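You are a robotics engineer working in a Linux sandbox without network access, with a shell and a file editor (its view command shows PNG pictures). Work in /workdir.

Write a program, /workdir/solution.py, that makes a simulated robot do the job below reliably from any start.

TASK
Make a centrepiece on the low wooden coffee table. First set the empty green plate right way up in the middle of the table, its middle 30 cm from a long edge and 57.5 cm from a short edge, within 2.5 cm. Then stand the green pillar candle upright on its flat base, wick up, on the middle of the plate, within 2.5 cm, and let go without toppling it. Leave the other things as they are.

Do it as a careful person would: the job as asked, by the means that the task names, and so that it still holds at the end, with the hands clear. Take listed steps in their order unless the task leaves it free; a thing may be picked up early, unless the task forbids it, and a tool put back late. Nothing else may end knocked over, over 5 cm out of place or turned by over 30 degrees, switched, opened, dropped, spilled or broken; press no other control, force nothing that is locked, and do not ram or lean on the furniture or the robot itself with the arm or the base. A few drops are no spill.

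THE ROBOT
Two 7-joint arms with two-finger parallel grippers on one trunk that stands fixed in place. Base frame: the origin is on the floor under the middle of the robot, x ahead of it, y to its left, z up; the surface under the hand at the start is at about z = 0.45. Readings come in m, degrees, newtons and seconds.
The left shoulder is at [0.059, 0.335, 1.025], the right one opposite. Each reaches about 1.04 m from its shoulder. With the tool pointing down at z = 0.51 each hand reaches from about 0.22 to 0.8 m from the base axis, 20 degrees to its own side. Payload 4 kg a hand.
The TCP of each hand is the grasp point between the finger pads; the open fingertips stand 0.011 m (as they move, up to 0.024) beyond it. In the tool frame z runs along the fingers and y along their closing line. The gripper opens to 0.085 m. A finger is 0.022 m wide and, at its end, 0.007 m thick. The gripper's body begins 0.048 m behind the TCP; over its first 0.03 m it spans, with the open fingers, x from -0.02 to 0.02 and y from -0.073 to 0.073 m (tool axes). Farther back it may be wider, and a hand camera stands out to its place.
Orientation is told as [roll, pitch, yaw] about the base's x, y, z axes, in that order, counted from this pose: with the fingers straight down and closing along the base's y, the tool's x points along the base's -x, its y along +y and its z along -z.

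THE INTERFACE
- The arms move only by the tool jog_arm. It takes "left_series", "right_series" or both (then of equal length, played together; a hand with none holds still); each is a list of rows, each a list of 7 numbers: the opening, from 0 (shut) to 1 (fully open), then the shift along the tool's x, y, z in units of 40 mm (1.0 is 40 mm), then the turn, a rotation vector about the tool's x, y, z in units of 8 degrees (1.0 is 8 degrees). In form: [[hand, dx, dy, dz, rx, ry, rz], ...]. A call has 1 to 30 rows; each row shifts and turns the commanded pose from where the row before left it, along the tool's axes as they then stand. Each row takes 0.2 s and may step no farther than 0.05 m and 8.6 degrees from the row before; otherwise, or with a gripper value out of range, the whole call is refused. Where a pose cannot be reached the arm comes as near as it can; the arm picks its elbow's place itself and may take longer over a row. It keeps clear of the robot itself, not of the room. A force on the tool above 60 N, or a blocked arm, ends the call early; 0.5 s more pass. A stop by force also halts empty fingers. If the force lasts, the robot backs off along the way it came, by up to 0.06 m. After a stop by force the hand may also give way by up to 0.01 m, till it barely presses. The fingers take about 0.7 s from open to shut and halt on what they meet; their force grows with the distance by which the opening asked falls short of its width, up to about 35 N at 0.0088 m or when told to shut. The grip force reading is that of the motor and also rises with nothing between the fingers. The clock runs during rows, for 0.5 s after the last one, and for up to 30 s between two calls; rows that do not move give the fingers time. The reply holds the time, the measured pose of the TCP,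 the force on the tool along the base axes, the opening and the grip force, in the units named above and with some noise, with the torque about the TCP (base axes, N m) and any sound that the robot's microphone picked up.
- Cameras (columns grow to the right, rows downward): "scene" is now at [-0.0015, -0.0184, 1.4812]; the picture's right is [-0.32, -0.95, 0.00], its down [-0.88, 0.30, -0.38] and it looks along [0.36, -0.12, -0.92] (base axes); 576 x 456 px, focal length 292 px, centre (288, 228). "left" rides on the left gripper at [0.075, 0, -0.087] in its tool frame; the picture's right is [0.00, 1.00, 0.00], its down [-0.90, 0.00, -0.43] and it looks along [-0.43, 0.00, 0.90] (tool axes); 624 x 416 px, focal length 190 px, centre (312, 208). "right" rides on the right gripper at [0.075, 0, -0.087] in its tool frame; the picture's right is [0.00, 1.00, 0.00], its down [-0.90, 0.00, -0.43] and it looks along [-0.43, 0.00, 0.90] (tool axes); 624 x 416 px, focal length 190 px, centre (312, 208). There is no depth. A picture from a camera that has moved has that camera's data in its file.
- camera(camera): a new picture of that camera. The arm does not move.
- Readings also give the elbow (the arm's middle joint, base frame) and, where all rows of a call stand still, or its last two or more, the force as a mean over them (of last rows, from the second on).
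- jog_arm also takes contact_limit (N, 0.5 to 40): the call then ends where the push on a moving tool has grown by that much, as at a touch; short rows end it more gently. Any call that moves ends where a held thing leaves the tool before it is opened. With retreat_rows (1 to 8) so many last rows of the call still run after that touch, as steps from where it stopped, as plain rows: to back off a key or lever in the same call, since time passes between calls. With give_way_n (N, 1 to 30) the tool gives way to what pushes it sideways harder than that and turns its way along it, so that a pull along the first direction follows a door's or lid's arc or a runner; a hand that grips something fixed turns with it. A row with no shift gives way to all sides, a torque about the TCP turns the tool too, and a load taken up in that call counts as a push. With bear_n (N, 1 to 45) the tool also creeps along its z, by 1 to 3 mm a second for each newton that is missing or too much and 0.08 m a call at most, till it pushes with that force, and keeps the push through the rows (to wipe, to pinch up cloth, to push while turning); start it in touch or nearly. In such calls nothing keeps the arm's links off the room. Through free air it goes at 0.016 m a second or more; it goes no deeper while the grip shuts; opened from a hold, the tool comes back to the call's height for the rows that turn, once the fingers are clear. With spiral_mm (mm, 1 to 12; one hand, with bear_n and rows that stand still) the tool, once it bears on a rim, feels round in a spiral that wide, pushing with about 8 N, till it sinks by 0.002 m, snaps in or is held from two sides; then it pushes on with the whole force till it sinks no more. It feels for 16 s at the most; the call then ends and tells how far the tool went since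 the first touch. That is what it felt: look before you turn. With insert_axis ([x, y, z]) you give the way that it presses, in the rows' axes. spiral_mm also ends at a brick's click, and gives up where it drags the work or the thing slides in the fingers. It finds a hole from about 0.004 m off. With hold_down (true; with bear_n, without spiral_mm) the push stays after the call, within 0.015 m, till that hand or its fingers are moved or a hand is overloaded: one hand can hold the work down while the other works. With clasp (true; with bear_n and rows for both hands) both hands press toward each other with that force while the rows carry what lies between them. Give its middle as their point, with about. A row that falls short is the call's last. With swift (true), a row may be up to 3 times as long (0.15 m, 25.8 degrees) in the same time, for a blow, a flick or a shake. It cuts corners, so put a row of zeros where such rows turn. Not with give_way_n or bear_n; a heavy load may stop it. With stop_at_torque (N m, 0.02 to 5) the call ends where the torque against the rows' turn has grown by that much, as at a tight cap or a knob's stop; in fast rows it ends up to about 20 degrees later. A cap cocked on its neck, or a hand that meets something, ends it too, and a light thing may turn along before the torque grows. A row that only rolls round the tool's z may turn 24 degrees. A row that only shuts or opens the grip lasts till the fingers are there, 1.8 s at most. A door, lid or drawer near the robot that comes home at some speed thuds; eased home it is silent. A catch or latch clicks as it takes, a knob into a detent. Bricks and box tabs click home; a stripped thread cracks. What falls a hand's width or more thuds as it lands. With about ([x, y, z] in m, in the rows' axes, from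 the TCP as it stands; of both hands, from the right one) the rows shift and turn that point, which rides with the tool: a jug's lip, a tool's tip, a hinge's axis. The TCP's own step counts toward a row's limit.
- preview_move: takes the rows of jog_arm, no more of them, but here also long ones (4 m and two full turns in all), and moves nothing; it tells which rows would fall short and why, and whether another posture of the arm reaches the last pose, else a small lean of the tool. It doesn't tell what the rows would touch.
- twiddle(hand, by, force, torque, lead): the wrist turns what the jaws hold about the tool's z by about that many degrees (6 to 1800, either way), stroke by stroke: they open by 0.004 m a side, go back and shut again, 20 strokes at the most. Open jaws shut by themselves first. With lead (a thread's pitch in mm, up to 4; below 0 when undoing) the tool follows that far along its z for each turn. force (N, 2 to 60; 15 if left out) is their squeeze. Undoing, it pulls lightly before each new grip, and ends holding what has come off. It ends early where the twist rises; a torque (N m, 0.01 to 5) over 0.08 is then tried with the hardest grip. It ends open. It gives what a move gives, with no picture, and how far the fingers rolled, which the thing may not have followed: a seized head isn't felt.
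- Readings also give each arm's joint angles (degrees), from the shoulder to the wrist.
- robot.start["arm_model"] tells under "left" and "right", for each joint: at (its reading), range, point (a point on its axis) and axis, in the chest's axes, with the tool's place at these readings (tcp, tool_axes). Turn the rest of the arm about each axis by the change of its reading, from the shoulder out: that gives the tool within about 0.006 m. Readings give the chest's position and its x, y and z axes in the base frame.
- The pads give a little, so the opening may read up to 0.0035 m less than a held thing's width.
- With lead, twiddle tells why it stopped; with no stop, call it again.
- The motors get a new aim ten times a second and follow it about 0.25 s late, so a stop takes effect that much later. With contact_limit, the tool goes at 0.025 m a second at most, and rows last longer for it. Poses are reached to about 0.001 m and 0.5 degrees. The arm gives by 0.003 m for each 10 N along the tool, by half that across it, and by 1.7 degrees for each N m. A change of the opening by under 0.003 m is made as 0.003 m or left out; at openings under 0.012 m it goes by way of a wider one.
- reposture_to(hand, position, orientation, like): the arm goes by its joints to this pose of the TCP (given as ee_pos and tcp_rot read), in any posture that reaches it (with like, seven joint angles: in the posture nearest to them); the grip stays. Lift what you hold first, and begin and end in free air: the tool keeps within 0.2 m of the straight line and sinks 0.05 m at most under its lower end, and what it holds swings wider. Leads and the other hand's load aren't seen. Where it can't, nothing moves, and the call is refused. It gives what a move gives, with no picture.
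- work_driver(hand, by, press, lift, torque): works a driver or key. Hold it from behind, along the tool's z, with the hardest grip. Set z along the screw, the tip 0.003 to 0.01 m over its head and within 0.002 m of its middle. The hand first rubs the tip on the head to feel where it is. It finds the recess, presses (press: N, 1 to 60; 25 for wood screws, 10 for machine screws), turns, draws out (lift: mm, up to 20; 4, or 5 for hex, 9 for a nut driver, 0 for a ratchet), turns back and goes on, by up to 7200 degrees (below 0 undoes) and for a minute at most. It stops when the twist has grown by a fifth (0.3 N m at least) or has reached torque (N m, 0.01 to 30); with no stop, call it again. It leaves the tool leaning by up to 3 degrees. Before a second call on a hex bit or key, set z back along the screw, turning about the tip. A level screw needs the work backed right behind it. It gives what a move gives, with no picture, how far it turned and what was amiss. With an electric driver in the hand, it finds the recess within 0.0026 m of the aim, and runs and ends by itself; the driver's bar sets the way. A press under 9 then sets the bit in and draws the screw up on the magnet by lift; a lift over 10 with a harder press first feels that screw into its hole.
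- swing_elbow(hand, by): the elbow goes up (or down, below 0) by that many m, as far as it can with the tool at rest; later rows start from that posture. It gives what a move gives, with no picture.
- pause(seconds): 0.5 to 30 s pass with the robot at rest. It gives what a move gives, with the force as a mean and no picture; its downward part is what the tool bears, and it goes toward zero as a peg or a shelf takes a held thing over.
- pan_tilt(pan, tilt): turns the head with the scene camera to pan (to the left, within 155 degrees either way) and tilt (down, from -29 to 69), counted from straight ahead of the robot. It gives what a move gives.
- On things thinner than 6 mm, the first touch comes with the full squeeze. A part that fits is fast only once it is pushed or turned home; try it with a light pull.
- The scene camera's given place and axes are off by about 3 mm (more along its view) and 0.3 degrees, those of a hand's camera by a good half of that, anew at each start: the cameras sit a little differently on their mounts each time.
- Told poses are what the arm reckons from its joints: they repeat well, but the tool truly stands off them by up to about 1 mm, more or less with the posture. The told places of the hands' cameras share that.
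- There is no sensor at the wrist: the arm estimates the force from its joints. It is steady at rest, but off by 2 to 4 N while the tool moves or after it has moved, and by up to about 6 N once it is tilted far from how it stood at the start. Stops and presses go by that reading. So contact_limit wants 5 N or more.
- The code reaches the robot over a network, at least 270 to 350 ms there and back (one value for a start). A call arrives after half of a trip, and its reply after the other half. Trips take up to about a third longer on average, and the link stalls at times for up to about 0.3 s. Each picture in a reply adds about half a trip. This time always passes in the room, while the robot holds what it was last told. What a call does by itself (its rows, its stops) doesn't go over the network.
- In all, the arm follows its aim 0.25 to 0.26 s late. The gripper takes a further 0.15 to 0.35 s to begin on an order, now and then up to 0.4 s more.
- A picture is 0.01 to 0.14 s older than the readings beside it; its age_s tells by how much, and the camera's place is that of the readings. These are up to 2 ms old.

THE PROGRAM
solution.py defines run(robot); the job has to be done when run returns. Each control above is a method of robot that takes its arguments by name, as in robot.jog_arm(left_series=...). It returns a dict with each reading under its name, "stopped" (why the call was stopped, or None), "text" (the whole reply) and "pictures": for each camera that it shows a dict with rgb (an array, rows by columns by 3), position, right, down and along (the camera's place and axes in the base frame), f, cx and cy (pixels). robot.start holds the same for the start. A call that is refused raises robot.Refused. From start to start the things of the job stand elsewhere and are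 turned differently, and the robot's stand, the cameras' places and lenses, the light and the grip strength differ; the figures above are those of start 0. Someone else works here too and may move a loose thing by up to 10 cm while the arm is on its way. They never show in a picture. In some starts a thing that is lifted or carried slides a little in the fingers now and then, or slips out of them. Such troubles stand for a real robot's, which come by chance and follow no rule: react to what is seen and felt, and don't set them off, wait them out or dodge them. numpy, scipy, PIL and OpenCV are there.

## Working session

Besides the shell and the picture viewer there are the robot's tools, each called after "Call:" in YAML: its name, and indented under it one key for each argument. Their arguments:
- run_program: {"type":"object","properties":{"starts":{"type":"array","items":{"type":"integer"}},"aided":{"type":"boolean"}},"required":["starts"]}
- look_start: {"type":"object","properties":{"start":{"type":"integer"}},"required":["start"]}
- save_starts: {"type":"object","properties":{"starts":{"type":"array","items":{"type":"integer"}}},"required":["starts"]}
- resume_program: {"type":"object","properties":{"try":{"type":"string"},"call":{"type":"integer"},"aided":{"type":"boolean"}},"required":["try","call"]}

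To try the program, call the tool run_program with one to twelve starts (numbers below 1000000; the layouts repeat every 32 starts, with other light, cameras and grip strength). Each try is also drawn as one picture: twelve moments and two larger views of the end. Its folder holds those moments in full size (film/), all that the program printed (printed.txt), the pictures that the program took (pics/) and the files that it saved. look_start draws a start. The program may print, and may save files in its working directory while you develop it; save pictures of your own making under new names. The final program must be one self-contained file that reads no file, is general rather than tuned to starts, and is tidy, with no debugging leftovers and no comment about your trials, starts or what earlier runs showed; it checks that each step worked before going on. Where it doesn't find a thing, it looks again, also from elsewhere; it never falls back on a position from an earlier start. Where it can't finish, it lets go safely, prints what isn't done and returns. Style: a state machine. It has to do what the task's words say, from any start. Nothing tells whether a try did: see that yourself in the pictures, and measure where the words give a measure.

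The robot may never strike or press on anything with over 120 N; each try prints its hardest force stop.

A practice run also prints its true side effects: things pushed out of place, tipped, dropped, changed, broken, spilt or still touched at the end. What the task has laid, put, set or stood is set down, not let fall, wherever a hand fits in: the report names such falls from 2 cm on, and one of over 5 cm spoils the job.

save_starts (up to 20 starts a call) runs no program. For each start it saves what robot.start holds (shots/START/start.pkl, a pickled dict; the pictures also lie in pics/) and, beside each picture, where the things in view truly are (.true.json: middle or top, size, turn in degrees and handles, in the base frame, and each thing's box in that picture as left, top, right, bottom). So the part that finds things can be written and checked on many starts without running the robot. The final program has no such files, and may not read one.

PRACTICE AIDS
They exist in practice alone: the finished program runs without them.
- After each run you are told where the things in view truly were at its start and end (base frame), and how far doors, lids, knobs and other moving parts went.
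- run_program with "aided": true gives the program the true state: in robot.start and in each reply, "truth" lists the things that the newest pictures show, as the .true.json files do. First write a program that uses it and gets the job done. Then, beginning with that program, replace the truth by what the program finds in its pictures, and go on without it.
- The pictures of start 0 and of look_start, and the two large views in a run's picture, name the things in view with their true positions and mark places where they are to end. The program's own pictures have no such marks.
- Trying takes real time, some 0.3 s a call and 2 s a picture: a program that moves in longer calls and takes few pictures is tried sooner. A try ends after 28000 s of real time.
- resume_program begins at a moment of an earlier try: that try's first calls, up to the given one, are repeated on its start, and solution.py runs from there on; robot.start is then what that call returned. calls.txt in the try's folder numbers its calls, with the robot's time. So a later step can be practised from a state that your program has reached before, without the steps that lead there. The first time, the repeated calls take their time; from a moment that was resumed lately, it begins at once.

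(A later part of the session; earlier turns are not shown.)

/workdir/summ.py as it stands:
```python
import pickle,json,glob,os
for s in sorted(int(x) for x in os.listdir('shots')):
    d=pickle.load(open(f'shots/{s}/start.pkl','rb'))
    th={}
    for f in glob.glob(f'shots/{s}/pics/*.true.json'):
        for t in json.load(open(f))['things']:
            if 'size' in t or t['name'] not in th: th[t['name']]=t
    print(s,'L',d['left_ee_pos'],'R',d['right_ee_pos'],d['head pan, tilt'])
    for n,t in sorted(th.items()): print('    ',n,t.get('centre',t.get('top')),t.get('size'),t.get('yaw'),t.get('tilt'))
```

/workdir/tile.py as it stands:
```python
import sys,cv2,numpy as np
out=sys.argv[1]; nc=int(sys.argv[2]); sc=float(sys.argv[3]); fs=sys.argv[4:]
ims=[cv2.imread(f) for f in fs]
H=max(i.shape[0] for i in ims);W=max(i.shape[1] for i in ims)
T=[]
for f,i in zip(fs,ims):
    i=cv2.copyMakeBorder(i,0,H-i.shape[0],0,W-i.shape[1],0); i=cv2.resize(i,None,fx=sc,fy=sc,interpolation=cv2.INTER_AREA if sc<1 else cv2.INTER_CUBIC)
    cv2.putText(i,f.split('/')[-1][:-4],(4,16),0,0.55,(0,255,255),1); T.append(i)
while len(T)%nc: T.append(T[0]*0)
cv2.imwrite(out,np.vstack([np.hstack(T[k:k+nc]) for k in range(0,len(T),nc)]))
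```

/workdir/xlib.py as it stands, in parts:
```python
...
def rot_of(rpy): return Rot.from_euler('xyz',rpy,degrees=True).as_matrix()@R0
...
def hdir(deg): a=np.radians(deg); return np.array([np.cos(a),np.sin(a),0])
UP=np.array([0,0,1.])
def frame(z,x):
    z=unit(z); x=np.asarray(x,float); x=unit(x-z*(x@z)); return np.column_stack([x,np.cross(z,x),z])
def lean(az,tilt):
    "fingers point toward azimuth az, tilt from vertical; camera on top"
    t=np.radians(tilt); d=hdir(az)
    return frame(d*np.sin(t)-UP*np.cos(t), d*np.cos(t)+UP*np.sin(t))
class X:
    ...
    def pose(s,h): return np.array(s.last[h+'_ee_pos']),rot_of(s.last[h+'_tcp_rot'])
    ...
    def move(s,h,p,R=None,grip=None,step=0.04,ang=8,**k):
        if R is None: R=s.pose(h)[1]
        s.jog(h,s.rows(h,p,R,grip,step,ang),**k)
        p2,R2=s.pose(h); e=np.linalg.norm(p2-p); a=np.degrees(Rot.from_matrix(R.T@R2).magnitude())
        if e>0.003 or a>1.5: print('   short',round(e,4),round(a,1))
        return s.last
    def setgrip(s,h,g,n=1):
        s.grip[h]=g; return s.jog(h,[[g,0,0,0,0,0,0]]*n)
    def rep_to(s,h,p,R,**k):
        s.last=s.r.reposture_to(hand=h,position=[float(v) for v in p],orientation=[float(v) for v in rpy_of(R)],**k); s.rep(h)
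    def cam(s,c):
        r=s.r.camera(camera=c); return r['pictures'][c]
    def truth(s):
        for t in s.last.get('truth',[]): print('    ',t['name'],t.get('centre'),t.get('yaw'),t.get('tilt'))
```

View /workdir/v/t.png

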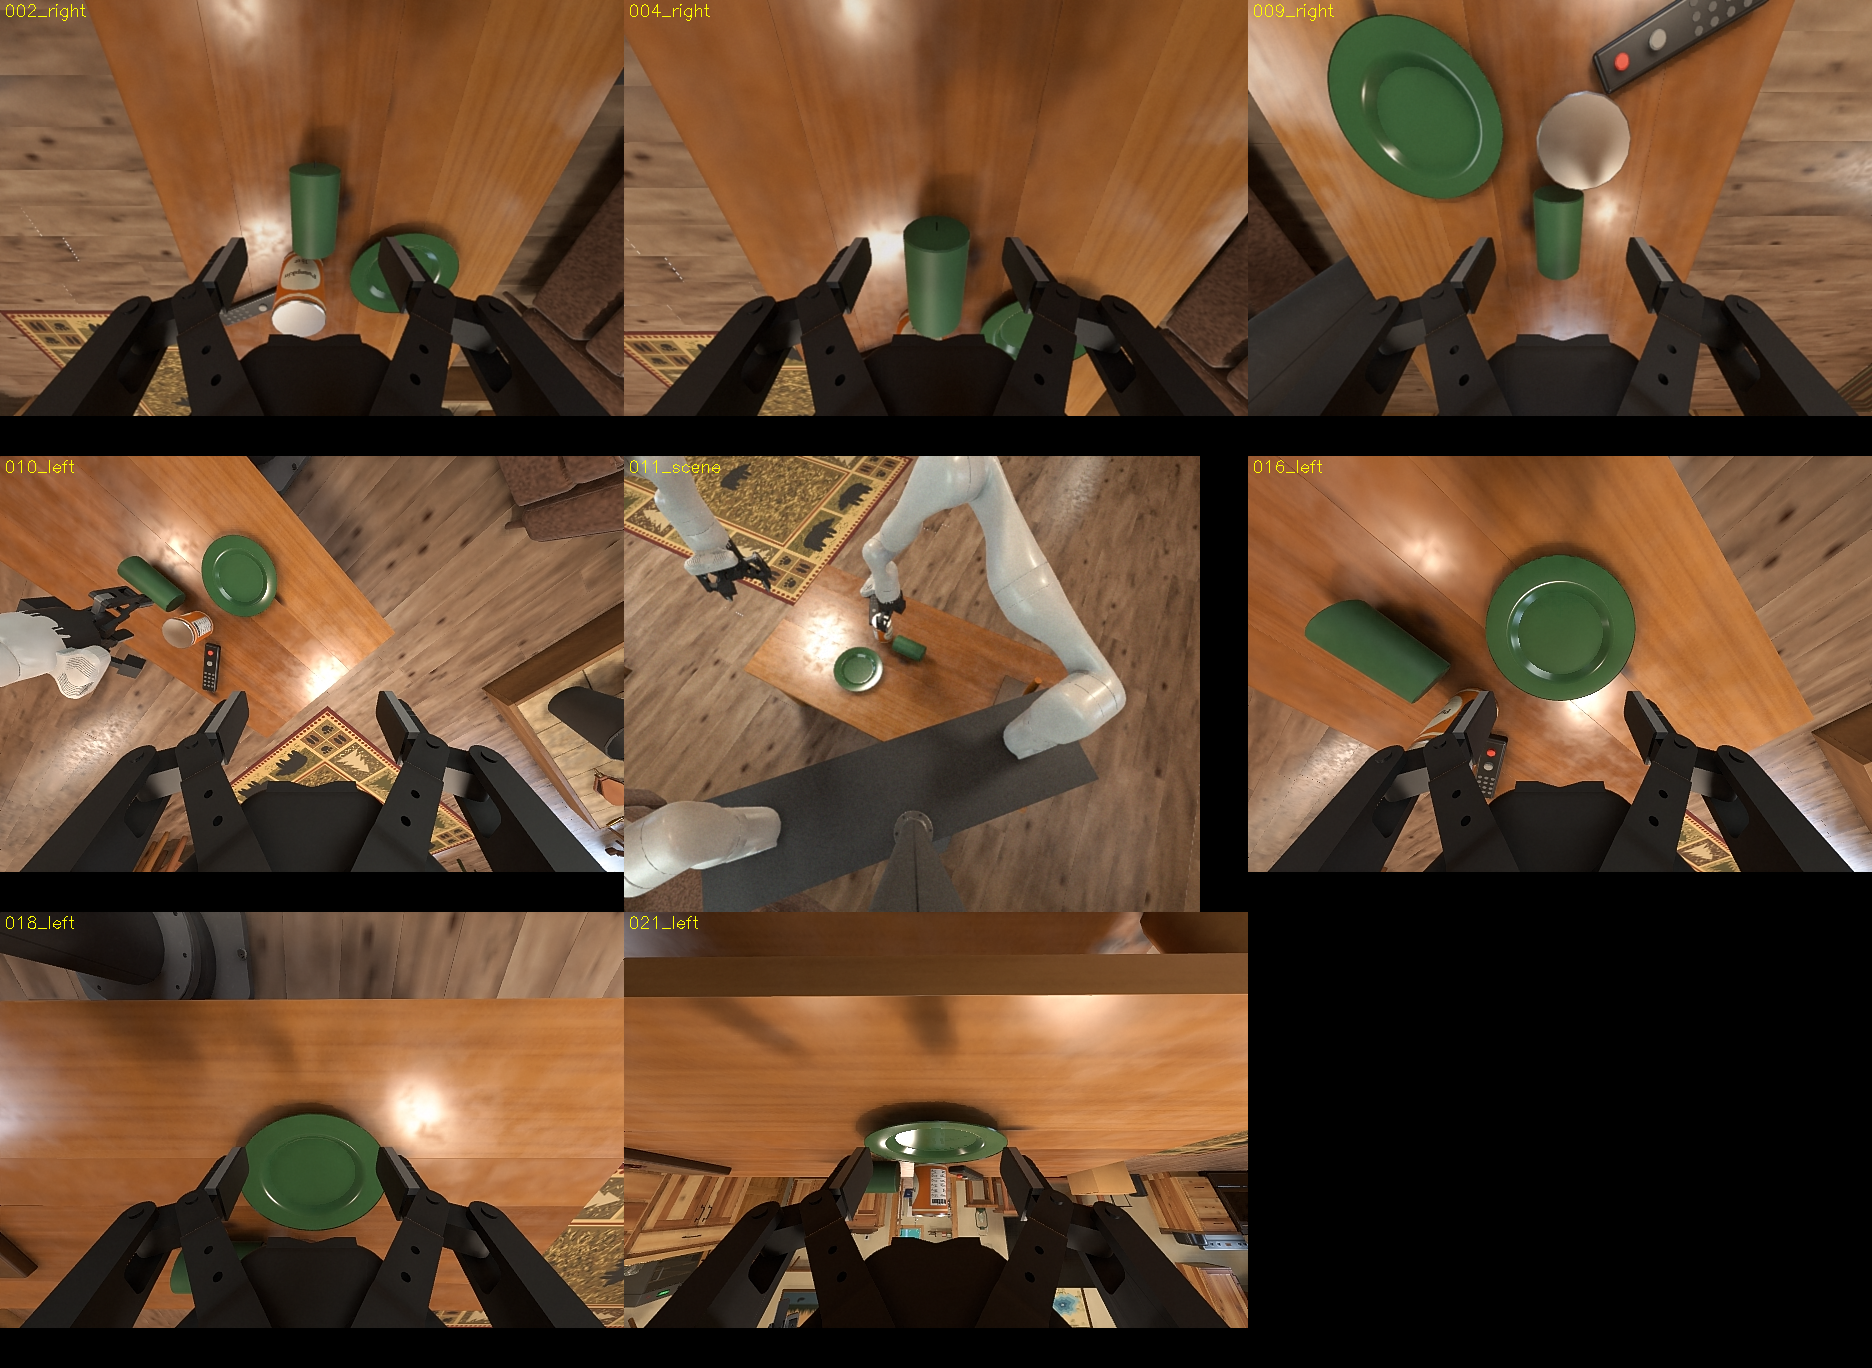

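```bash
cd /workdir; cat > crop.py <<'E'
import sys,cv2,numpy as np
out=sys.argv[1]; nc=int(sys.argv[2]); T=[]
for a in sys.argv[3:]:
    f,cx,cy,w=a.split(','); im=cv2.imread(f); w=int(w)
    c=cv2.getRectSubPix(im,(w,w*3//4),(float(cx),float(cy))); T.append(cv2.resize(c,(600,450),interpolation=cv2.INTER_CUBIC))
while len(T)%nc: T.append(T[0]*0)
cv2.imwrite(out,np.vstack([np.hstack(T[k:k+nc]) for k in range(0,len(T),nc)]))
E
P=runs/004_start0/pics; python3 crop.py v/t.png 3 $P/004_right.png,312,240,100 $P/002_right.png,315,185,100 $P/009_right.png,310,200,100 $P/021_left.png,312,225,180 $P/016_left.png,312,170,220 $P/010_left.png,100,180,200
```

```text
(no output)
```

View /workdir/v/t.png

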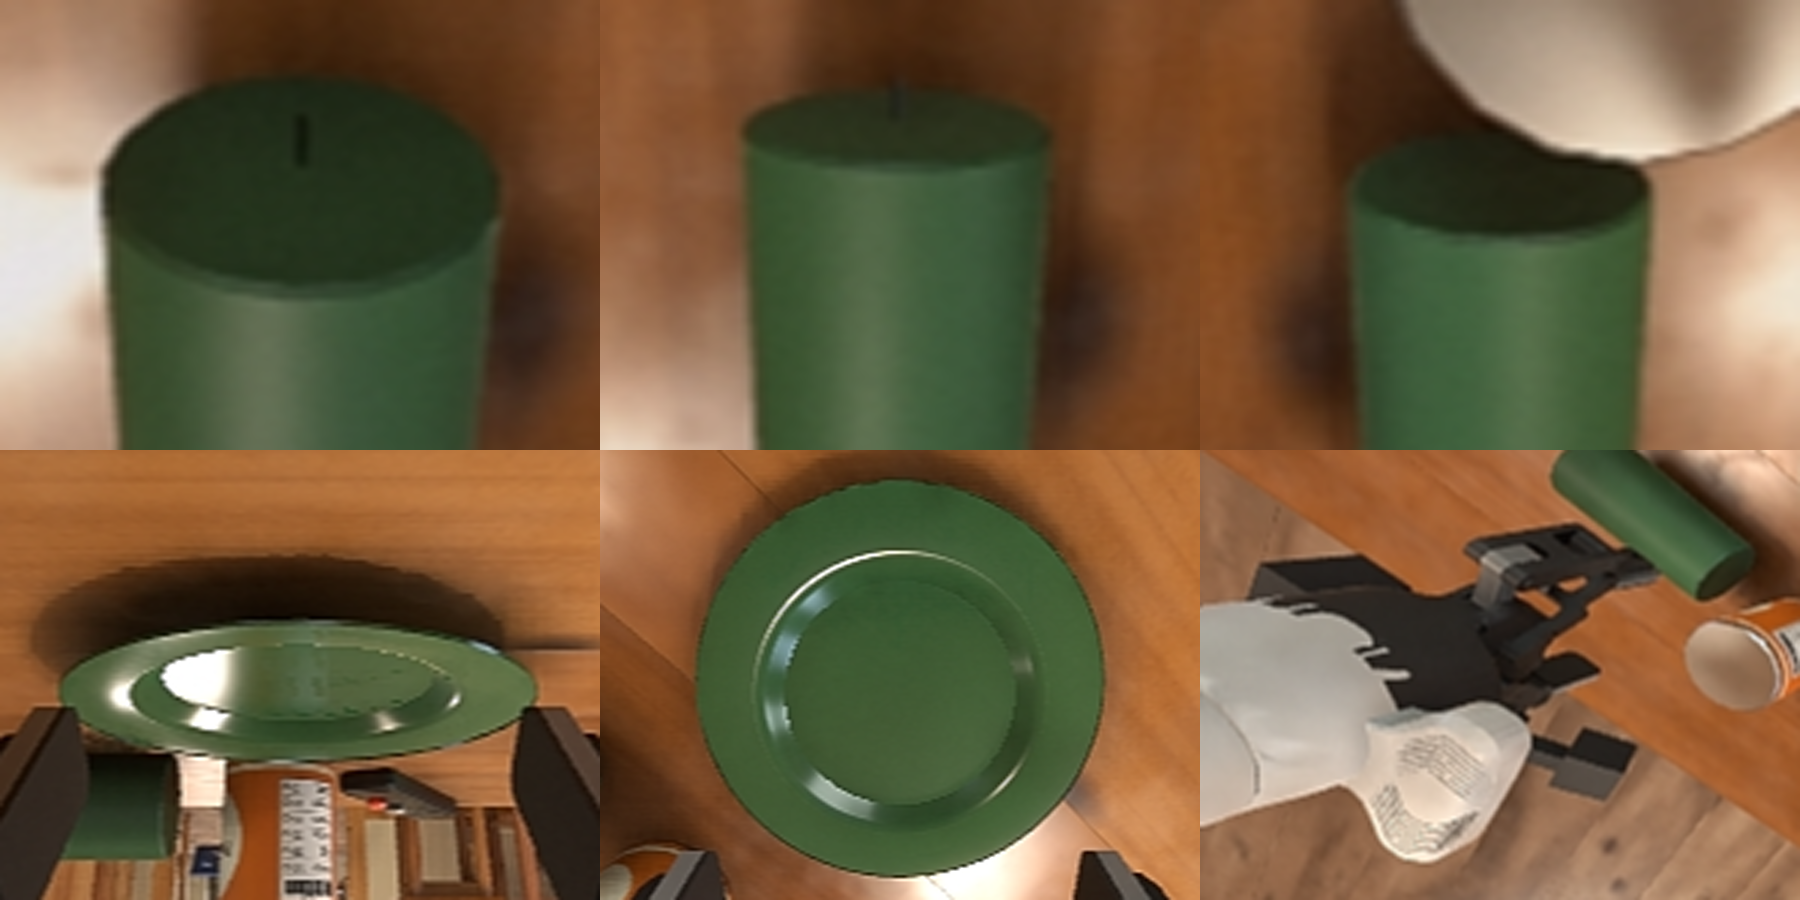

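View /workdir/runs/004_start0/film.png

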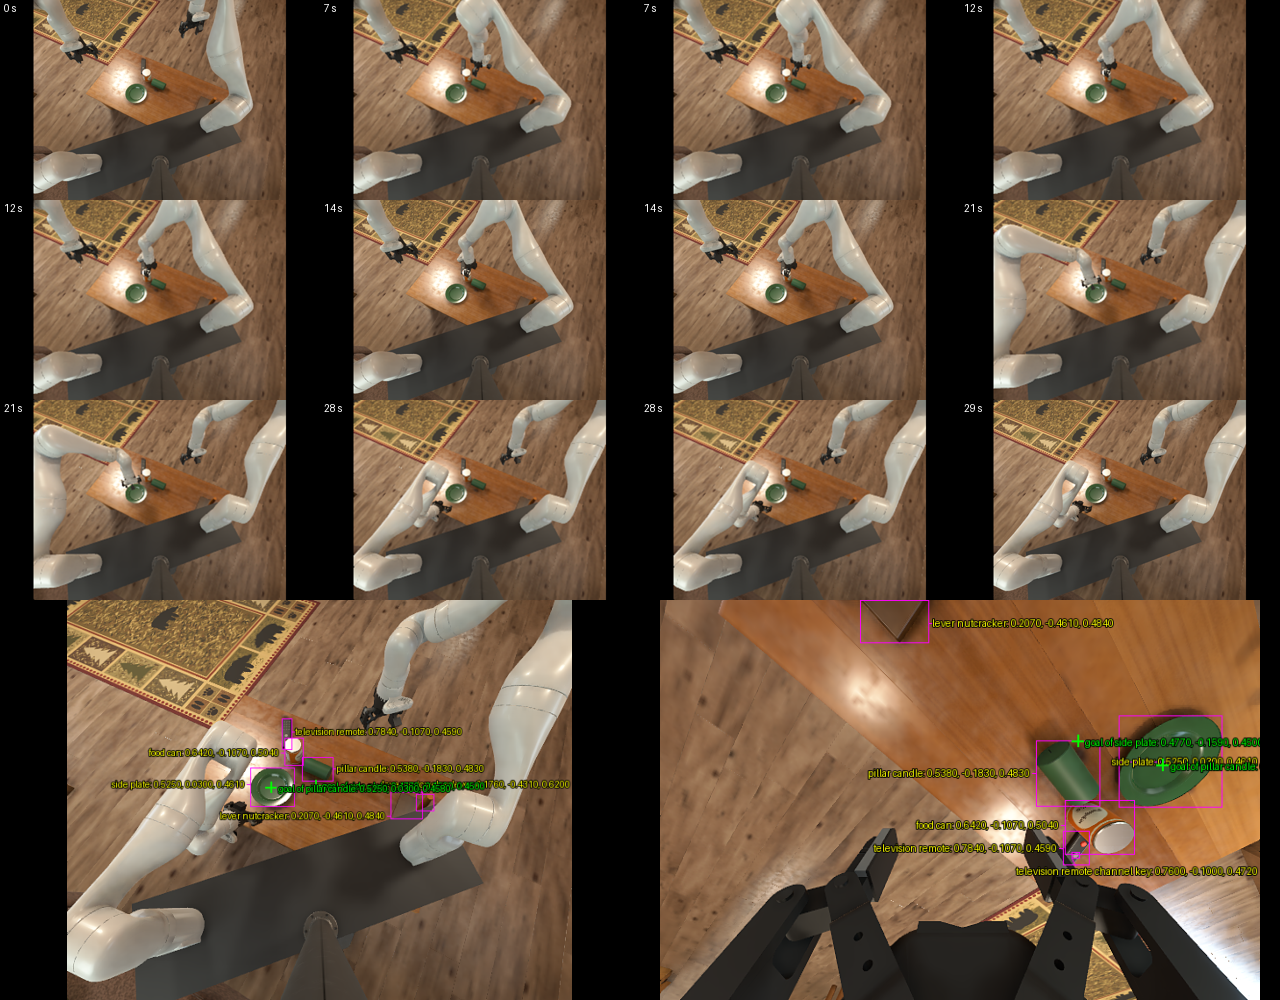

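```bash
cd /workdir; cat > solution.py <<'E'
import sys; sys.path.insert(0,'/workdir')
from xlib import *
def run(robot):
    x=X(robot); out=[]
    # left camera looks horizontally toward -y at the right hand
    Rl=lean(-90,115.5-0)
    x.rep_to('left',[0.55,0.12,0.93],Rl)
    for yaw,g in ((0,1),(90,1),(90,0.15),(0,0.15),(90,0.5)):
        x.move('right',[0.55,-0.12,0.92],rot_of([0,0,yaw]),grip=g); x.setgrip('right',g,4)
        out.append((x.cam('left'),x.pose('right'),x.last['right_finger_gap']))
    pickle.dump(out,open('hand.pkl','wb'))
    x.move('right',[0.5,-0.4,0.85],rot_of([0,0,0]),grip=1)
    x.rep_to('left',[0.5,0.2,0.75],rot_of([0,0,-45]),like=robot.start['left_joint angles'])
    pl=np.array([0.525,0.03,0.461])
    x.move('left',pl+[-0.10,0.10,0.12],rot_of([0,-40,-45]))
    x.move('left',pl+[-0.125,0.125,0.03],rot_of([0,-40,-45]),contact_limit=8); x.cam('left')
    x.move('left',pl+[-0.115,0.115,0.02],rot_of([0,-50,-45]),contact_limit=8); x.cam('left')
E
```

```text
(no output)
```

Call:
run_program:
  starts: [0]
  aided: true

```text
start 0: the program crashed; ended at 0 s after 1 calls; force stops 0; side effects: none; picture: runs/005_start0/film.png
truly, at the start (base frame, m): side plate middle [0.525, 0.03, 0.461], turned -46.0 degrees; coffee table top top [0.477, -0.159, 0.45], turned -45.0 degrees; pillar candle middle [0.538, -0.183, 0.483], turned -46.0 degrees
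truly, at the end (base frame, m): side plate middle [0.525, 0.03, 0.461], turned -46.0 degrees; coffee table top top [0.477, -0.159, 0.45], turned -45.0 degrees; pillar candle middle [0.538, -0.183, 0.483], turned -46.0 degrees
Traceback (most recent call last):
  File "solution.py", line 7, in run
    x.rep_to('left',[0.55,0.12,0.93],Rl)
    ~~~~~~~~^^^^^^^^^^^^^^^^^^^^^^^^^^^^
  File "/workdir/xlib.py", line 45, in rep_to
    s.last=s.r.reposture_to(hand=h,position=[float(v) for v in p],orientation=[float(v) for v in rpy_of(R)],**k); s.rep(h)
           ~~~~~~~~~~~~~~~~^^^^^^^^^^^^^^^^^^^^^^^^^^^^^^^^^^^^^^^^^^^^^^^^^^^^^^^^^^^^^^^^^^^^^^^^^^^^^^^^^^^^^
Refused: it found no way there; nothing moved
```

```bash
cd /workdir; cat > solution.py <<'E'
import sys; sys.path.insert(0,'/workdir')
from xlib import *
def run(robot):
    x=X(robot); out=[]
    x.move('left',[0.55,0.12,0.95],rot_of([0,-55,-90]))
    for yaw,g in ((0,1),(90,1),(90,0.15),(0,0.15),(90,0.5)):
        x.move('right',[0.55,-0.12,0.85],rot_of([0,0,yaw]),grip=g); x.setgrip('right',g,4)
        out.append((x.cam('left'),x.pose('right'),x.last['right_finger_gap']))
    pickle.dump(out,open('hand.pkl','wb'))
    x.move('right',[0.5,-0.4,0.85],rot_of([0,0,0]),grip=1)
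    x.move('left',[0.5,0.2,0.75],rot_of([0,0,-45]))
    pl=np.array([0.525,0.03,0.461])
    x.move('left',pl+[-0.10,0.10,0.12],rot_of([0,-40,-45]))
    x.move('left',pl+[-0.125,0.125,0.03],rot_of([0,-40,-45]),contact_limit=8); x.cam('left')
    x.move('left',pl+[-0.115,0.115,0.02],rot_of([0,-50,-45]),contact_limit=8); x.cam('left')
E
```

```text
(no output)
```

Call:
run_program:
  starts: [0]
  aided: true

```text
start 0: the program ran to its end; ended at 44 s after 23 calls; force stops 0; side effects: none; picture: runs/006_start0/film.png
truly, at the start (base frame, m): side plate middle [0.525, 0.03, 0.461], turned -46.0 degrees; coffee table top top [0.477, -0.159, 0.45], turned -45.0 degrees; pillar candle middle [0.538, -0.183, 0.483], turned -46.0 degrees
truly, at the end (base frame, m): side plate middle [0.525, 0.03, 0.461], turned -46.0 degrees; coffee table top top [0.477, -0.159, 0.45], turned -45.0 degrees; pillar candle middle [0.538, -0.183, 0.483], turned -46.0 degrees; food can middle [0.642, -0.107, 0.504], turned -45.0 degrees; lever nutcracker lever middle [0.176, -0.431, 0.62], turned to 0.0 degrees (shut 0.0, open 75.0)
truly, parts that move: lever nutcracker lever turns from 0 (shut) to 75 (open) degrees: 0 at the start, 0 to 0 on the way, 0 at the end
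.1206, 0.8508] [0.0, 0.1, 0.1] F [0.7, 0.5, -0.4] T [0.16, 0.12, 0.1] gap 0.0851 0.1 q [50.4, 48.9, 50.4, 85.3, -39.9, 64.9, -172.3]   []
right t 9.2 [0.5504, -0.1206, 0.8507] [0.0, 0.1, 0.1] F [0.8, 0.5, -0.4] T [0.17, 0.15, 0.11] gap 0.0851 0.0 q [50.4, 48.9, 50.4, 85.4, -39.9, 64.9, -172.3]   []
right t 13.1 [0.5497, -0.1193, 0.8493] [-0.1, -0.1, 90.1] F [0.6, 0.6, -0.7] T [-0.21, 0.13, 0.35] gap 0.0851 0.1 q [39.2, 43.0, 27.9, 85.2, -22.4, 57.3, -95.5]   []
right t 14.9 [0.5496, -0.1194, 0.8489] [0.0, -0.1, 89.9] F [0.5, 0.6, -0.5] T [-0.21, 0.12, 0.36] gap 0.0851 0.1 q [39.2, 43.1, 27.9, 85.2, -22.4, 57.3, -95.6]   []
right t 17.0 [0.5501, -0.1198, 0.85] [-0.1, -0.1, 89.9] F [0.6, 0.8, -0.6] T [-0.08, 0.08, 0.23] gap 0.0125 0.1 q [39.2, 43.0, 27.9, 85.1, -22.4, 57.4, -95.6]   []
right t 18.7 [0.55, -0.1198, 0.8499] [0.0, -0.1, 89.9] F [0.6, 0.7, -0.7] T [-0.06, 0.08, 0.24] gap 0.0125 0.2 q [39.2, 43.0, 27.9, 85.1, -22.4, 57.4, -95.6]   []
right t 22.6 [0.5502, -0.1202, 0.8497] [-0.4, -0.3, -0.1] F [1.1, 1.7, 0.4] T [-0.29, 0.25, 0.05] gap 0.0125 0.1 q [51.2, 49.2, 51.3, 85.7, -40.3, 64.7, -172.3]   []
right t 24.3 [0.5501, -0.1202, 0.8497] [-0.3, -0.2, 0.0] F [1.1, 1.7, 0.5] T [-0.3, 0.24, 0.05] gap 0.0125 0.0 q [51.1, 49.2, 51.2, 85.7, -40.3, 64.7, -172.2]   []
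right t 28.3 [0.5503, -0.1202, 0.8499] [0.0, -0.2, 90.1] F [0.8, 0.2, 0.6] T [-0.12, 0.03, 0.07] gap 0.0422 0.0 q [39.4, 43.1, 28.5, 85.2, -22.9, 57.5, -94.9]   []
right t 29.9 [0.5499, -0.1205, 0.8499] [0.0, -0.2, 90.1] F [0.3, 0.3, 0.5] T [-0.13, -0.03, 0.07] gap 0.0422 0.0 q [39.4, 43.1, 28.5, 85.2, -22.9, 57.5, -94.9]   []
right t 33.8 [0.4997, -0.3998, 0.8506] [0.2, -0.2, -0.2] F [0.0, 0.9, -0.7] T [-0.08, 0.03, 0.18] gap 0.0848 0.0 q [23.9, 39.8, 51.6, 104.5, -38.3, 54.7, -135.5]   []
left t 35.9 [0.4999, 0.2015, 0.7501] [0.0, 0.0, -45.1] F [-0.6, 0.5, 1.9] T [-0.01, -0.18, 0.11] gap 0.0851 0.0 q [-23.2, 92.4, -96.9, 102.5, 90.9, 97.3, 146.0]   []
left t 38.3 [0.4251, 0.1292, 0.5815] [-0.1, -39.9, -44.8] F [0.4, 0.2, 0.1] T [0.21, 0.06, 0.02] gap 0.0851 0.0 q [-45.2, 125.4, -61.7, 131.3, 164.7, 69.2, 127.2]   []
left t 42.2 [0.4068, 0.1497, 0.5116] [-0.1, -39.8, -45.3] F [0.7, 0.4, -1.3] T [0.28, -0.03, -0.07] gap 0.0851 0.0 q [-51.7, 126.0, -47.6, 124.7, 175.6, 57.7, 123.3]   []
   short 0.0223 0.4
left t 43.8 [0.407, 0.1498, 0.5101] [-0.7, -40.0, -44.9] F [-0.2, 0.9, -0.3] T [0.17, -0.16, 0.01] gap 0.0851 0.1 q [-52.1, 126.0, -47.3, 124.4, 175.6, 56.7, 123.2]   []
   short 0.0296 10.0
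```

```bash
cd /workdir; ls runs/006_start0; tail -8 runs/006_start0/printed.txt | cut -c1-250 >/dev/null; cat > ortho.py <<'E'
import numpy as np,cv2,pickle
def proj(p,P):
    d=P-p['position']; z=d@p['along']; return p['cx']+p['f']*(d@p['right'])/z, p['cy']+p['f']*(d@p['down'])/z
out=pickle.load(open('runs/006_start0/hand.pkl','rb')); T=[]
for (p,(t,R),g),ax in zip(out,(0,1,1,0,1)):
    u,v=np.meshgrid(np.arange(-.12,.12,.0006),np.arange(-.30,.04,.0006))
    P=t+u[...,None]*R[:,ax]+v[...,None]*R[:,2]
    a,b=proj(p,P); im=cv2.remap(p['rgb'],a.astype('f4'),b.astype('f4'),cv2.INTER_CUBIC)
    im=(255*(im/255.)**0.6).astype('u1')
    for k in np.arange(-.12,.12,.02): cv2.line(im,(int((k+.12)/.0006),0),(int((k+.12)/.0006),999),(0,255,255) if abs(k)<1e-6 else (0,120,255),1)
    for k in np.arange(-.30,.04,.02):
        cv2.line(im,(0,int((k+.3)/.0006)),(999,int((k+.3)/.0006)),(0,255,255) if abs(k)<1e-6 else (0,120,255),1); cv2.putText(im,'%d'%round(k*100),(0,int((k+.3)/.0006)),0,.4,(255,255,0))
    T.append(im)
cv2.imwrite('v/t.png',np.hstack(T[:4])[...,::-1])
E
python3 ortho.py
```

```text
calls.txt
film
film.png
hand.pkl
pics
printed.txt
solution.py
```

View /workdir/v/t.png

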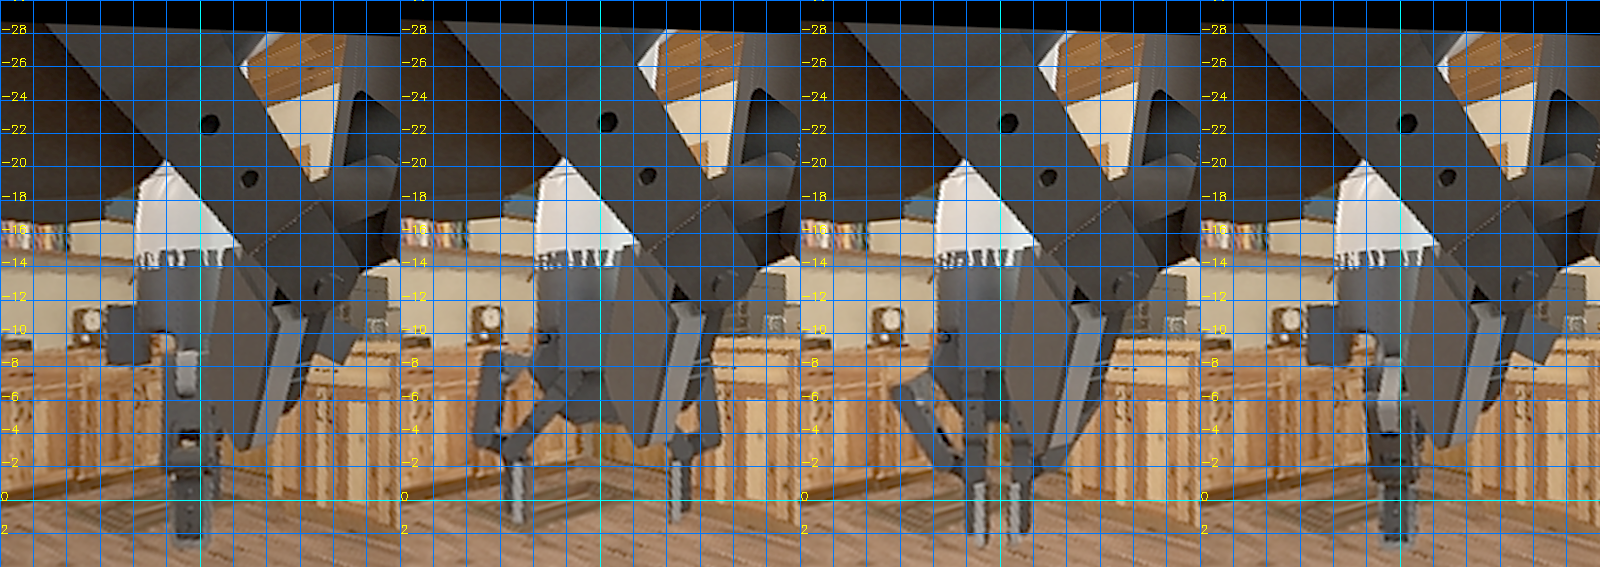

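```bash
cd /workdir; head -3 runs/006_start0/printed.txt | cut -c1-400; tail -5 runs/006_start0/printed.txt | cut -c1-400; cat > solution.py <<'E'
import sys; sys.path.insert(0,'/workdir')
from xlib import *
def run(robot):
    x=X(robot); out=[]
    x.move('left',[0.55,0.22,0.85],rot_of([0,0,90]))
    x.move('left',[0.55,0.16,0.65],lean(-90,90))
    for yaw,g in ((0,1),(90,1),(90,0.15),(0,0.15),(90,0.5)):
        x.move('right',[0.55,-0.08,0.66],rot_of([0,0,yaw]),grip=g); x.setgrip('right',g,4)
        out.append((x.cam('left'),x.pose('right'),x.last['right_finger_gap']))
    pickle.dump(out,open('hand.pkl','wb'))
E
```

```text
left t 3.6 [0.5601, 0.1461, 0.9363] [-12.3, -40.7, -58.1] F [0.3, -0.3, 1.2] T [0.35, -0.1, 0.16] gap 0.0851 0.0 q [-25.8, 104.9, -139.4, 100.2, 91.5, 98.7, 175.3]   []
   short 0.0312 28.0
right t 6.8 [0.5504, -0.1206, 0.8508] [0.0, 0.1, 0.1] F [0.7, 0.5, -0.4] T [0.16, 0.12, 0.1] gap 0.0851 0.1 q [50.4, 48.9, 50.4, 85.3, -39.9, 64.9, -172.3]   []
left t 38.3 [0.4251, 0.1292, 0.5815] [-0.1, -39.9, -44.8] F [0.4, 0.2, 0.1] T [0.21, 0.06, 0.02] gap 0.0851 0.0 q [-45.2, 125.4, -61.7, 131.3, 164.7, 69.2, 127.2]   []
left t 42.2 [0.4068, 0.1497, 0.5116] [-0.1, -39.8, -45.3] F [0.7, 0.4, -1.3] T [0.28, -0.03, -0.07] gap 0.0851 0.0 q [-51.7, 126.0, -47.6, 124.7, 175.6, 57.7, 123.3]   []
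   short 0.0223 0.4
left t 43.8 [0.407, 0.1498, 0.5101] [-0.7, -40.0, -44.9] F [-0.2, 0.9, -0.3] T [0.17, -0.16, 0.01] gap 0.0851 0.1 q [-52.1, 126.0, -47.3, 124.4, 175.6, 56.7, 123.2]   []
   short 0.0296 10.0
```

Call:
run_program:
  starts: [0]
  aided: true

```text
start 0: the program ran to its end; ended at 34 s after 17 calls; force stops 0; side effects: none; picture: runs/007_start0/film.png
truly, at the start (base frame, m): side plate middle [0.525, 0.03, 0.461], turned -46.0 degrees; coffee table top top [0.477, -0.159, 0.45], turned -45.0 degrees; pillar candle middle [0.538, -0.183, 0.483], turned -46.0 degrees
truly, at the end (base frame, m): side plate middle [0.525, 0.03, 0.461], turned -46.0 degrees; coffee table top top [0.477, -0.159, 0.45], turned -45.0 degrees; pillar candle middle [0.538, -0.183, 0.483], turned -46.0 degrees; food can middle [0.642, -0.107, 0.504], turned -45.0 degrees; television remote channel key middle [0.76, -0.1, 0.472], slid to -0.0 (shut 0.0, open 0.003); television remote middle [0.784, -0.107, 0.459], turned 73.0 degrees
truly, parts that move: television remote channel key slides from 0 (shut) to 3 (open) mm: -0 at the start, -0 to -0 on the way, -0 at the end
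left t 3.1 [0.5501, 0.2193, 0.8493] [0.2, 0.0, 90.3] F [-1.2, 0.0, 1.0] T [0.05, -0.19, -0.07] gap 0.0851 0.0 q [-1.0, 40.3, -22.3, 90.4, 17.9, 53.0, 62.4]   []
left t 6.3 [0.55, 0.1609, 0.6503] [-111.6, 89.8, -22.0] F [1.6, -1.4, 1.8] T [0.57, -0.21, 0.03] gap 0.0851 0.1 q [-43.9, 119.3, -64.4, 60.0, -0.2, 67.4, 128.4]   []
right t 10.2 [0.5511, -0.08, 0.6602] [0.1, 0.1, 0.1] F [1.3, 0.4, -0.5] T [-0.1, 0.1, 0.0] gap 0.0851 0.1 q [48.5, 67.4, 40.0, 84.4, -52.8, 48.3, -169.4]   []
right t 12.7 [0.55, -0.0801, 0.6599] [0.0, 0.1, 0.1] F [0.6, 0.2, -1.1] T [0.0, 0.07, 0.08] gap 0.0851 0.0 q [48.6, 67.4, 40.0, 84.5, -52.8, 48.3, -169.4]   []
right t 16.6 [0.5503, -0.0801, 0.6596] [-0.3, -0.1, 89.7] F [0.5, 0.2, -0.2] T [0.1, 0.07, 0.14] gap 0.0851 0.1 q [38.5, 62.5, 20.5, 84.5, -30.1, 38.2, -94.6]   []
right t 18.3 [0.5504, -0.08, 0.6596] [-0.3, -0.1, 89.8] F [0.5, 0.2, -0.5] T [0.1, 0.08, 0.09] gap 0.0851 0.0 q [38.5, 62.5, 20.5, 84.5, -30.1, 38.2, -94.5]   []
right t 20.5 [0.55, -0.0806, 0.6595] [0.4, 0.3, 89.8] F [0.1, 0.5, -0.7] T [-0.1, 0.13, -0.02] gap 0.0125 0.0 q [38.6, 62.8, 20.8, 83.7, -29.8, 39.5, -95.0]   []
right t 22.2 [0.5501, -0.0805, 0.6597] [0.4, 0.2, 89.8] F [0.0, 0.4, -0.7] T [-0.09, 0.11, 0.0] gap 0.0125 0.0 q [38.6, 62.8, 20.9, 83.7, -29.8, 39.5, -95.0]   []
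right t 26.1 [0.5496, -0.0796, 0.6604] [0.1, -0.2, 0.3] F [0.6, 0.7, -0.9] T [-0.02, 0.09, 0.08] gap 0.0125 0.0 q [48.7, 67.2, 39.8, 84.9, -52.9, 47.7, -169.0]   []
right t 27.8 [0.5496, -0.0799, 0.6601] [0.2, -0.2, 0.3] F [1.0, 1.0, -0.6] T [-0.07, 0.14, 0.07] gap 0.0125 0.0 q [48.6, 67.1, 39.7, 85.0, -53.0, 47.6, -168.8]   []
right t 31.6 [0.5506, -0.0802, 0.6606] [0.0, 0.0, 90.1] F [0.2, 0.6, -0.2] T [-0.14, -0.02, 0.04] gap 0.0422 0.0 q [39.0, 62.7, 21.5, 84.2, -31.1, 39.1, -93.6]   []
right t 33.3 [0.5504, -0.0802, 0.6603] [0.0, 0.0, 89.9] F [0.5, 0.7, -0.4] T [-0.13, 0.02, 0.01] gap 0.0422 0.1 q [39.0, 62.7, 21.6, 84.2, -31.2, 39.1, -93.7]   []
```

```bash
cd /workdir; sed -i 's/006_start0/007_start0/' ortho.py; python3 ortho.py
```

```text
(no output)
```

View /workdir/v/t.png

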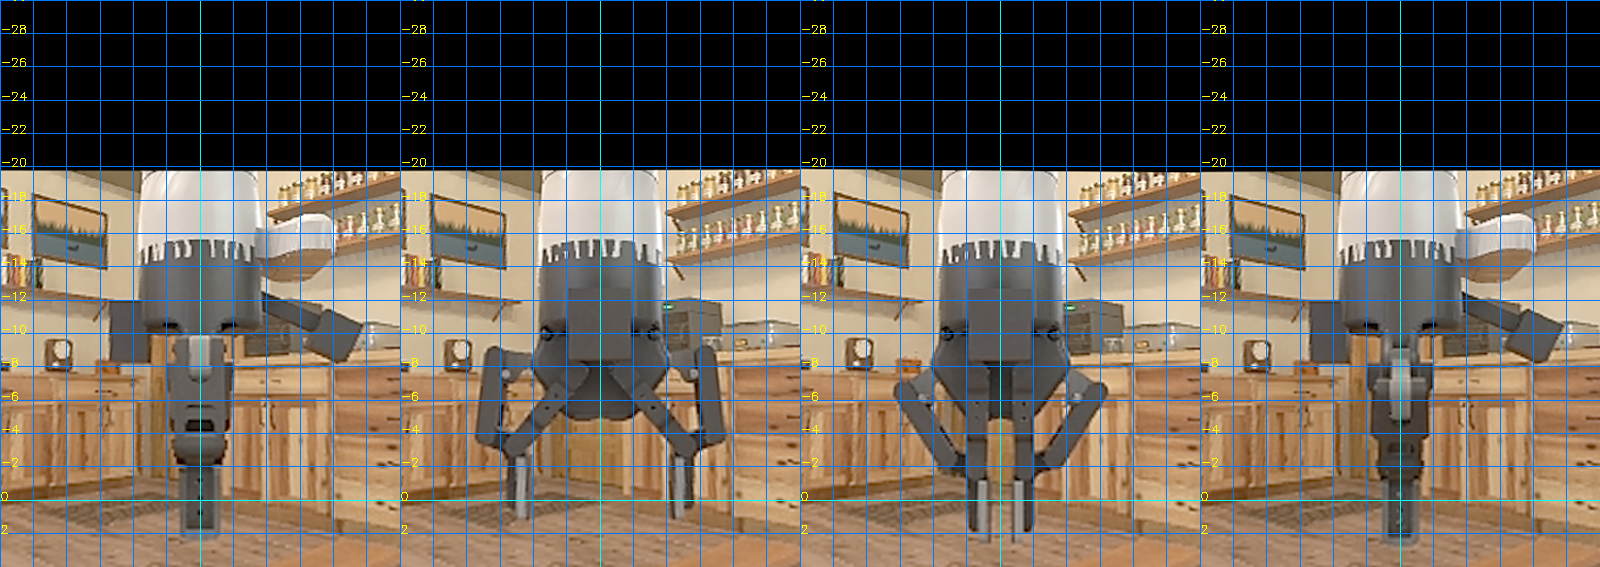

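```bash
cd /workdir
cat > solution.py <<'E'
import sys; sys.path.insert(0,'/workdir')
from xlib import *
def run(robot):
    x=X(robot)
    pl=np.array([0.378,-0.032,0.45]); goal=np.array([0.513,-0.124,0.45])
    c=np.array([0.605,-0.111,0.483]); a=hdir(-136)
    # candle first, park it
    th=np.radians(40)
    z=-np.cos(th)*UP-np.sin(th)*a; R=frame(z,a)
    g=c+a*0.02-z*0.008
    x.move('right',g-z*0.08+UP*0.1,R); x.move('right',g-z*0.07,R); x.cam('right')
    x.move('right',g,R,step=0.02); x.cam('right'); x.truth()
    x.setgrip('right',0); x.cam('right'); x.truth()
    x.move('right',g+UP*0.06+a*0.03,R,step=0.02); x.cam('right'); x.truth()
    R2=lean(45,50); park=np.array([0.5,-0.3,0.45])
    p2=park+UP*0.08-R2[:,2]*0.008
    mid=R@Rot.from_rotvec([0,0,-90],degrees=True).as_matrix()
    p=x.pose('right')[0]
    x.move('right',(p+p2+UP*0.03)/2,mid)
    x.move('right',p2+UP*0.03,R2); x.cam('right'); x.truth(); x.cam('left')
    x.move('right',p2-UP*0.01,R2,step=0.005,contact_limit=5); x.truth()
    x.setgrip('right',1); x.cam('right'); x.truth()
    x.move('right',p2-R2[:,2]*0.1,R2,step=0.02); x.cam('right'); x.truth()
    x.move('right',[0.5,-0.4,0.85],lean(45,0))
    # plate
    R=rot_of([0,0,0])
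    x.move('left',pl+UP*0.06,R,grip=0.85); x.cam('left')
    x.move('left',pl+UP*0.01,R,step=0.004,contact_limit=5); x.truth()
    p=x.pose('left')[0]
    x.move('left',p+UP*0.003,R); x.setgrip('left',1); x.cam('left'); x.truth()
    x.move('left',goal+UP*(x.pose('left')[0][2]-.45),R,step=0.015); x.cam('left'); x.truth()
    x.setgrip('left',.8)
    x.move('left',goal+UP*0.15,R); x.cam('left'); x.truth()
E
sed -i "s/for t in s.last.get('truth',\[\]): print/for t in [t for t in s.last.get('truth',[]) if t['name'] in ('side plate','pillar candle')]: print/" xlib.py
```

```text
(no output)
```

Call:
run_program:
  starts: [3]
  aided: true

```text
start 3: the program ran to its end; ended at 41 s after 30 calls; force stops 0; side effects: none; picture: runs/008_start3/film.png
truly, at the start (base frame, m): side plate middle [0.378, -0.032, 0.461], turned 92.0 degrees; coffee table top top [0.513, -0.124, 0.45], turned -45.0 degrees; pillar candle middle [0.605, -0.111, 0.483], turned -46.0 degrees
truly, at the end (base frame, m): side plate middle [0.443, -0.136, 0.461], turned 75.0 degrees; coffee table top top [0.513, -0.124, 0.45], turned -45.0 degrees; pillar candle middle [0.593, -0.213, 0.483], turned 31.0 degrees; food can middle [0.711, -0.038, 0.504], turned -45.0 degrees; television remote power key middle [0.793, -0.02, 0.472], slid to -0.0 (shut 0.0, open 0.003); television remote channel key middle [0.829, -0.031, 0.472], slid to -0.0 (shut 0.0, open 0.003); lever nutcracker lever middle [0.212, -0.395, 0.62], turned to 0.0 degrees (shut 0.0, open 75.0); lever nutcracker middle [0.242, -0.426, 0.484], turned 45.0 degrees; television remote middle [0.853, -0.038, 0.459], turned 73.0 degrees
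truly, parts that move: lever nutcracker lever turns from 0 (shut) to 75 (open) degrees: 0 at the start, 0 to 0 on the way, 0 at the end; television remote power key slides from 0 (shut) to 3 (open) mm: -0 at the start, -0 to -0 on the way, -0 at the end; television remote channel key slides from 0 (shut) to 3 (open) mm: -0 at the start, -0 to -0 on the way, -0 at the end
pillar candle [0.534, -0.2, 0.542] 92.0 62
right t 20.1 [0.5354, -0.2209, 0.5589] [-38.5, -2.3, 130.4] F [1.2, -0.4, -0.8] T [0.09, -0.1, -0.11] gap 0.0851 0.0 q [-37.7, 93.3, -41.3, 114.2, 174.8, 32.5, 176.1]   []
     side plate [0.378, -0.032, 0.461] 92.0 0
     pillar candle [0.588, -0.216, 0.483] 31.0 90
right t 21.8 [0.535, -0.2218, 0.5601] [-38.2, -1.6, 131.0] F [1.2, 0.6, -0.1] T [0.04, 0.09, -0.24] gap 0.0851 0.1 q [-37.3, 92.8, -41.0, 114.5, 174.8, 32.8, 176.3]   []
   short 0.1702 94.6
     side plate [0.378, -0.032, 0.461] 92.0 0
     pillar candle [0.593, -0.213, 0.483] 31.0 90
right t 23.6 [0.5307, -0.2427, 0.5982] [-33.2, 1.6, 142.1] F [0.9, -1.1, -1.0] T [0.24, -0.08, -0.32] gap 0.0851 0.0 q [-33.2, 79.2, -35.2, 115.0, 174.1, 20.0, 176.4]   []
   short 0.2985 87.7
left t 27.0 [0.3779, -0.0322, 0.5094] [0.0, 0.0, 0.1] F [1.6, 1.4, 0.3] T [0.01, 0.21, -0.01] gap 0.0724 0.1 q [41.1, 77.4, -11.6, 89.9, 41.6, 17.2, 95.9]   []
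left t 30.5 [0.3774, -0.0323, 0.4783] [0.1, 0.0, 0.0] F [-0.3, 1.0, 1.1] T [0.13, -0.1, -0.12] gap 0.0724 0.7 q [41.8, 81.4, -10.6, 86.9, 42.3, 15.8, 95.4] STOP stopped in row 10 (left hand): the force on the tool changed by as much as was asked; the commanded pose now lies on the row's line, as far along as the tool got []
   short 0.0183 0.1
     side plate [0.333, -0.07, 0.471] 94.0 12
     pillar candle [0.593, -0.213, 0.483] 31.0 90
left t 31.5 [0.3772, -0.0326, 0.4809] [0.0, 0.0, 0.1] F [-0.7, 0.5, -0.2] T [-0.06, 0.0, -0.16] gap 0.0724 0.0 q [41.7, 81.0, -10.7, 87.3, 42.2, 15.8, 95.4]   []
left t 33.0 [0.3774, -0.0322, 0.4814] [0.2, 0.0, 0.1] F [-0.2, 1.3, 0.4] T [0.08, -0.05, -0.13] gap 0.0851 0.2 q [41.7, 81.0, -10.8, 87.2, 42.2, 16.1, 95.4]   []
     side plate [0.334, -0.065, 0.462] 94.0 1
     pillar candle [0.593, -0.213, 0.483] 31.0 90
left t 36.5 [0.5133, -0.1239, 0.4822] [0.0, 0.2, 0.0] F [-1.6, 2.7, 0.0] T [-0.01, -0.45, -0.09] gap 0.0851 0.3 q [36.2, 94.3, -27.0, 43.0, 36.9, 48.8, 119.6]   []
     side plate [0.442, -0.134, 0.461] 73.0 1
     pillar candle [0.593, -0.213, 0.483] 31.0 90
left t 38.7 [0.5128, -0.1258, 0.4827] [-0.5, 0.1, -0.1] F [-0.4, 0.1, 0.7] T [-0.11, -0.14, -0.14] gap 0.0684 0.1 q [36.1, 94.0, -27.1, 43.7, 37.0, 47.9, 119.5]   []
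left t 40.3 [0.5128, -0.1236, 0.599] [0.0, -0.1, -0.1] F [0.1, 1.0, -1.1] T [-0.02, -0.05, -0.08] gap 0.0684 0.0 q [34.3, 80.1, -27.8, 55.2, 35.9, 51.8, 116.6]   []
     side plate [0.443, -0.136, 0.461] 75.0 0
     pillar candle [0.593, -0.213, 0.483] 31.0 90
```

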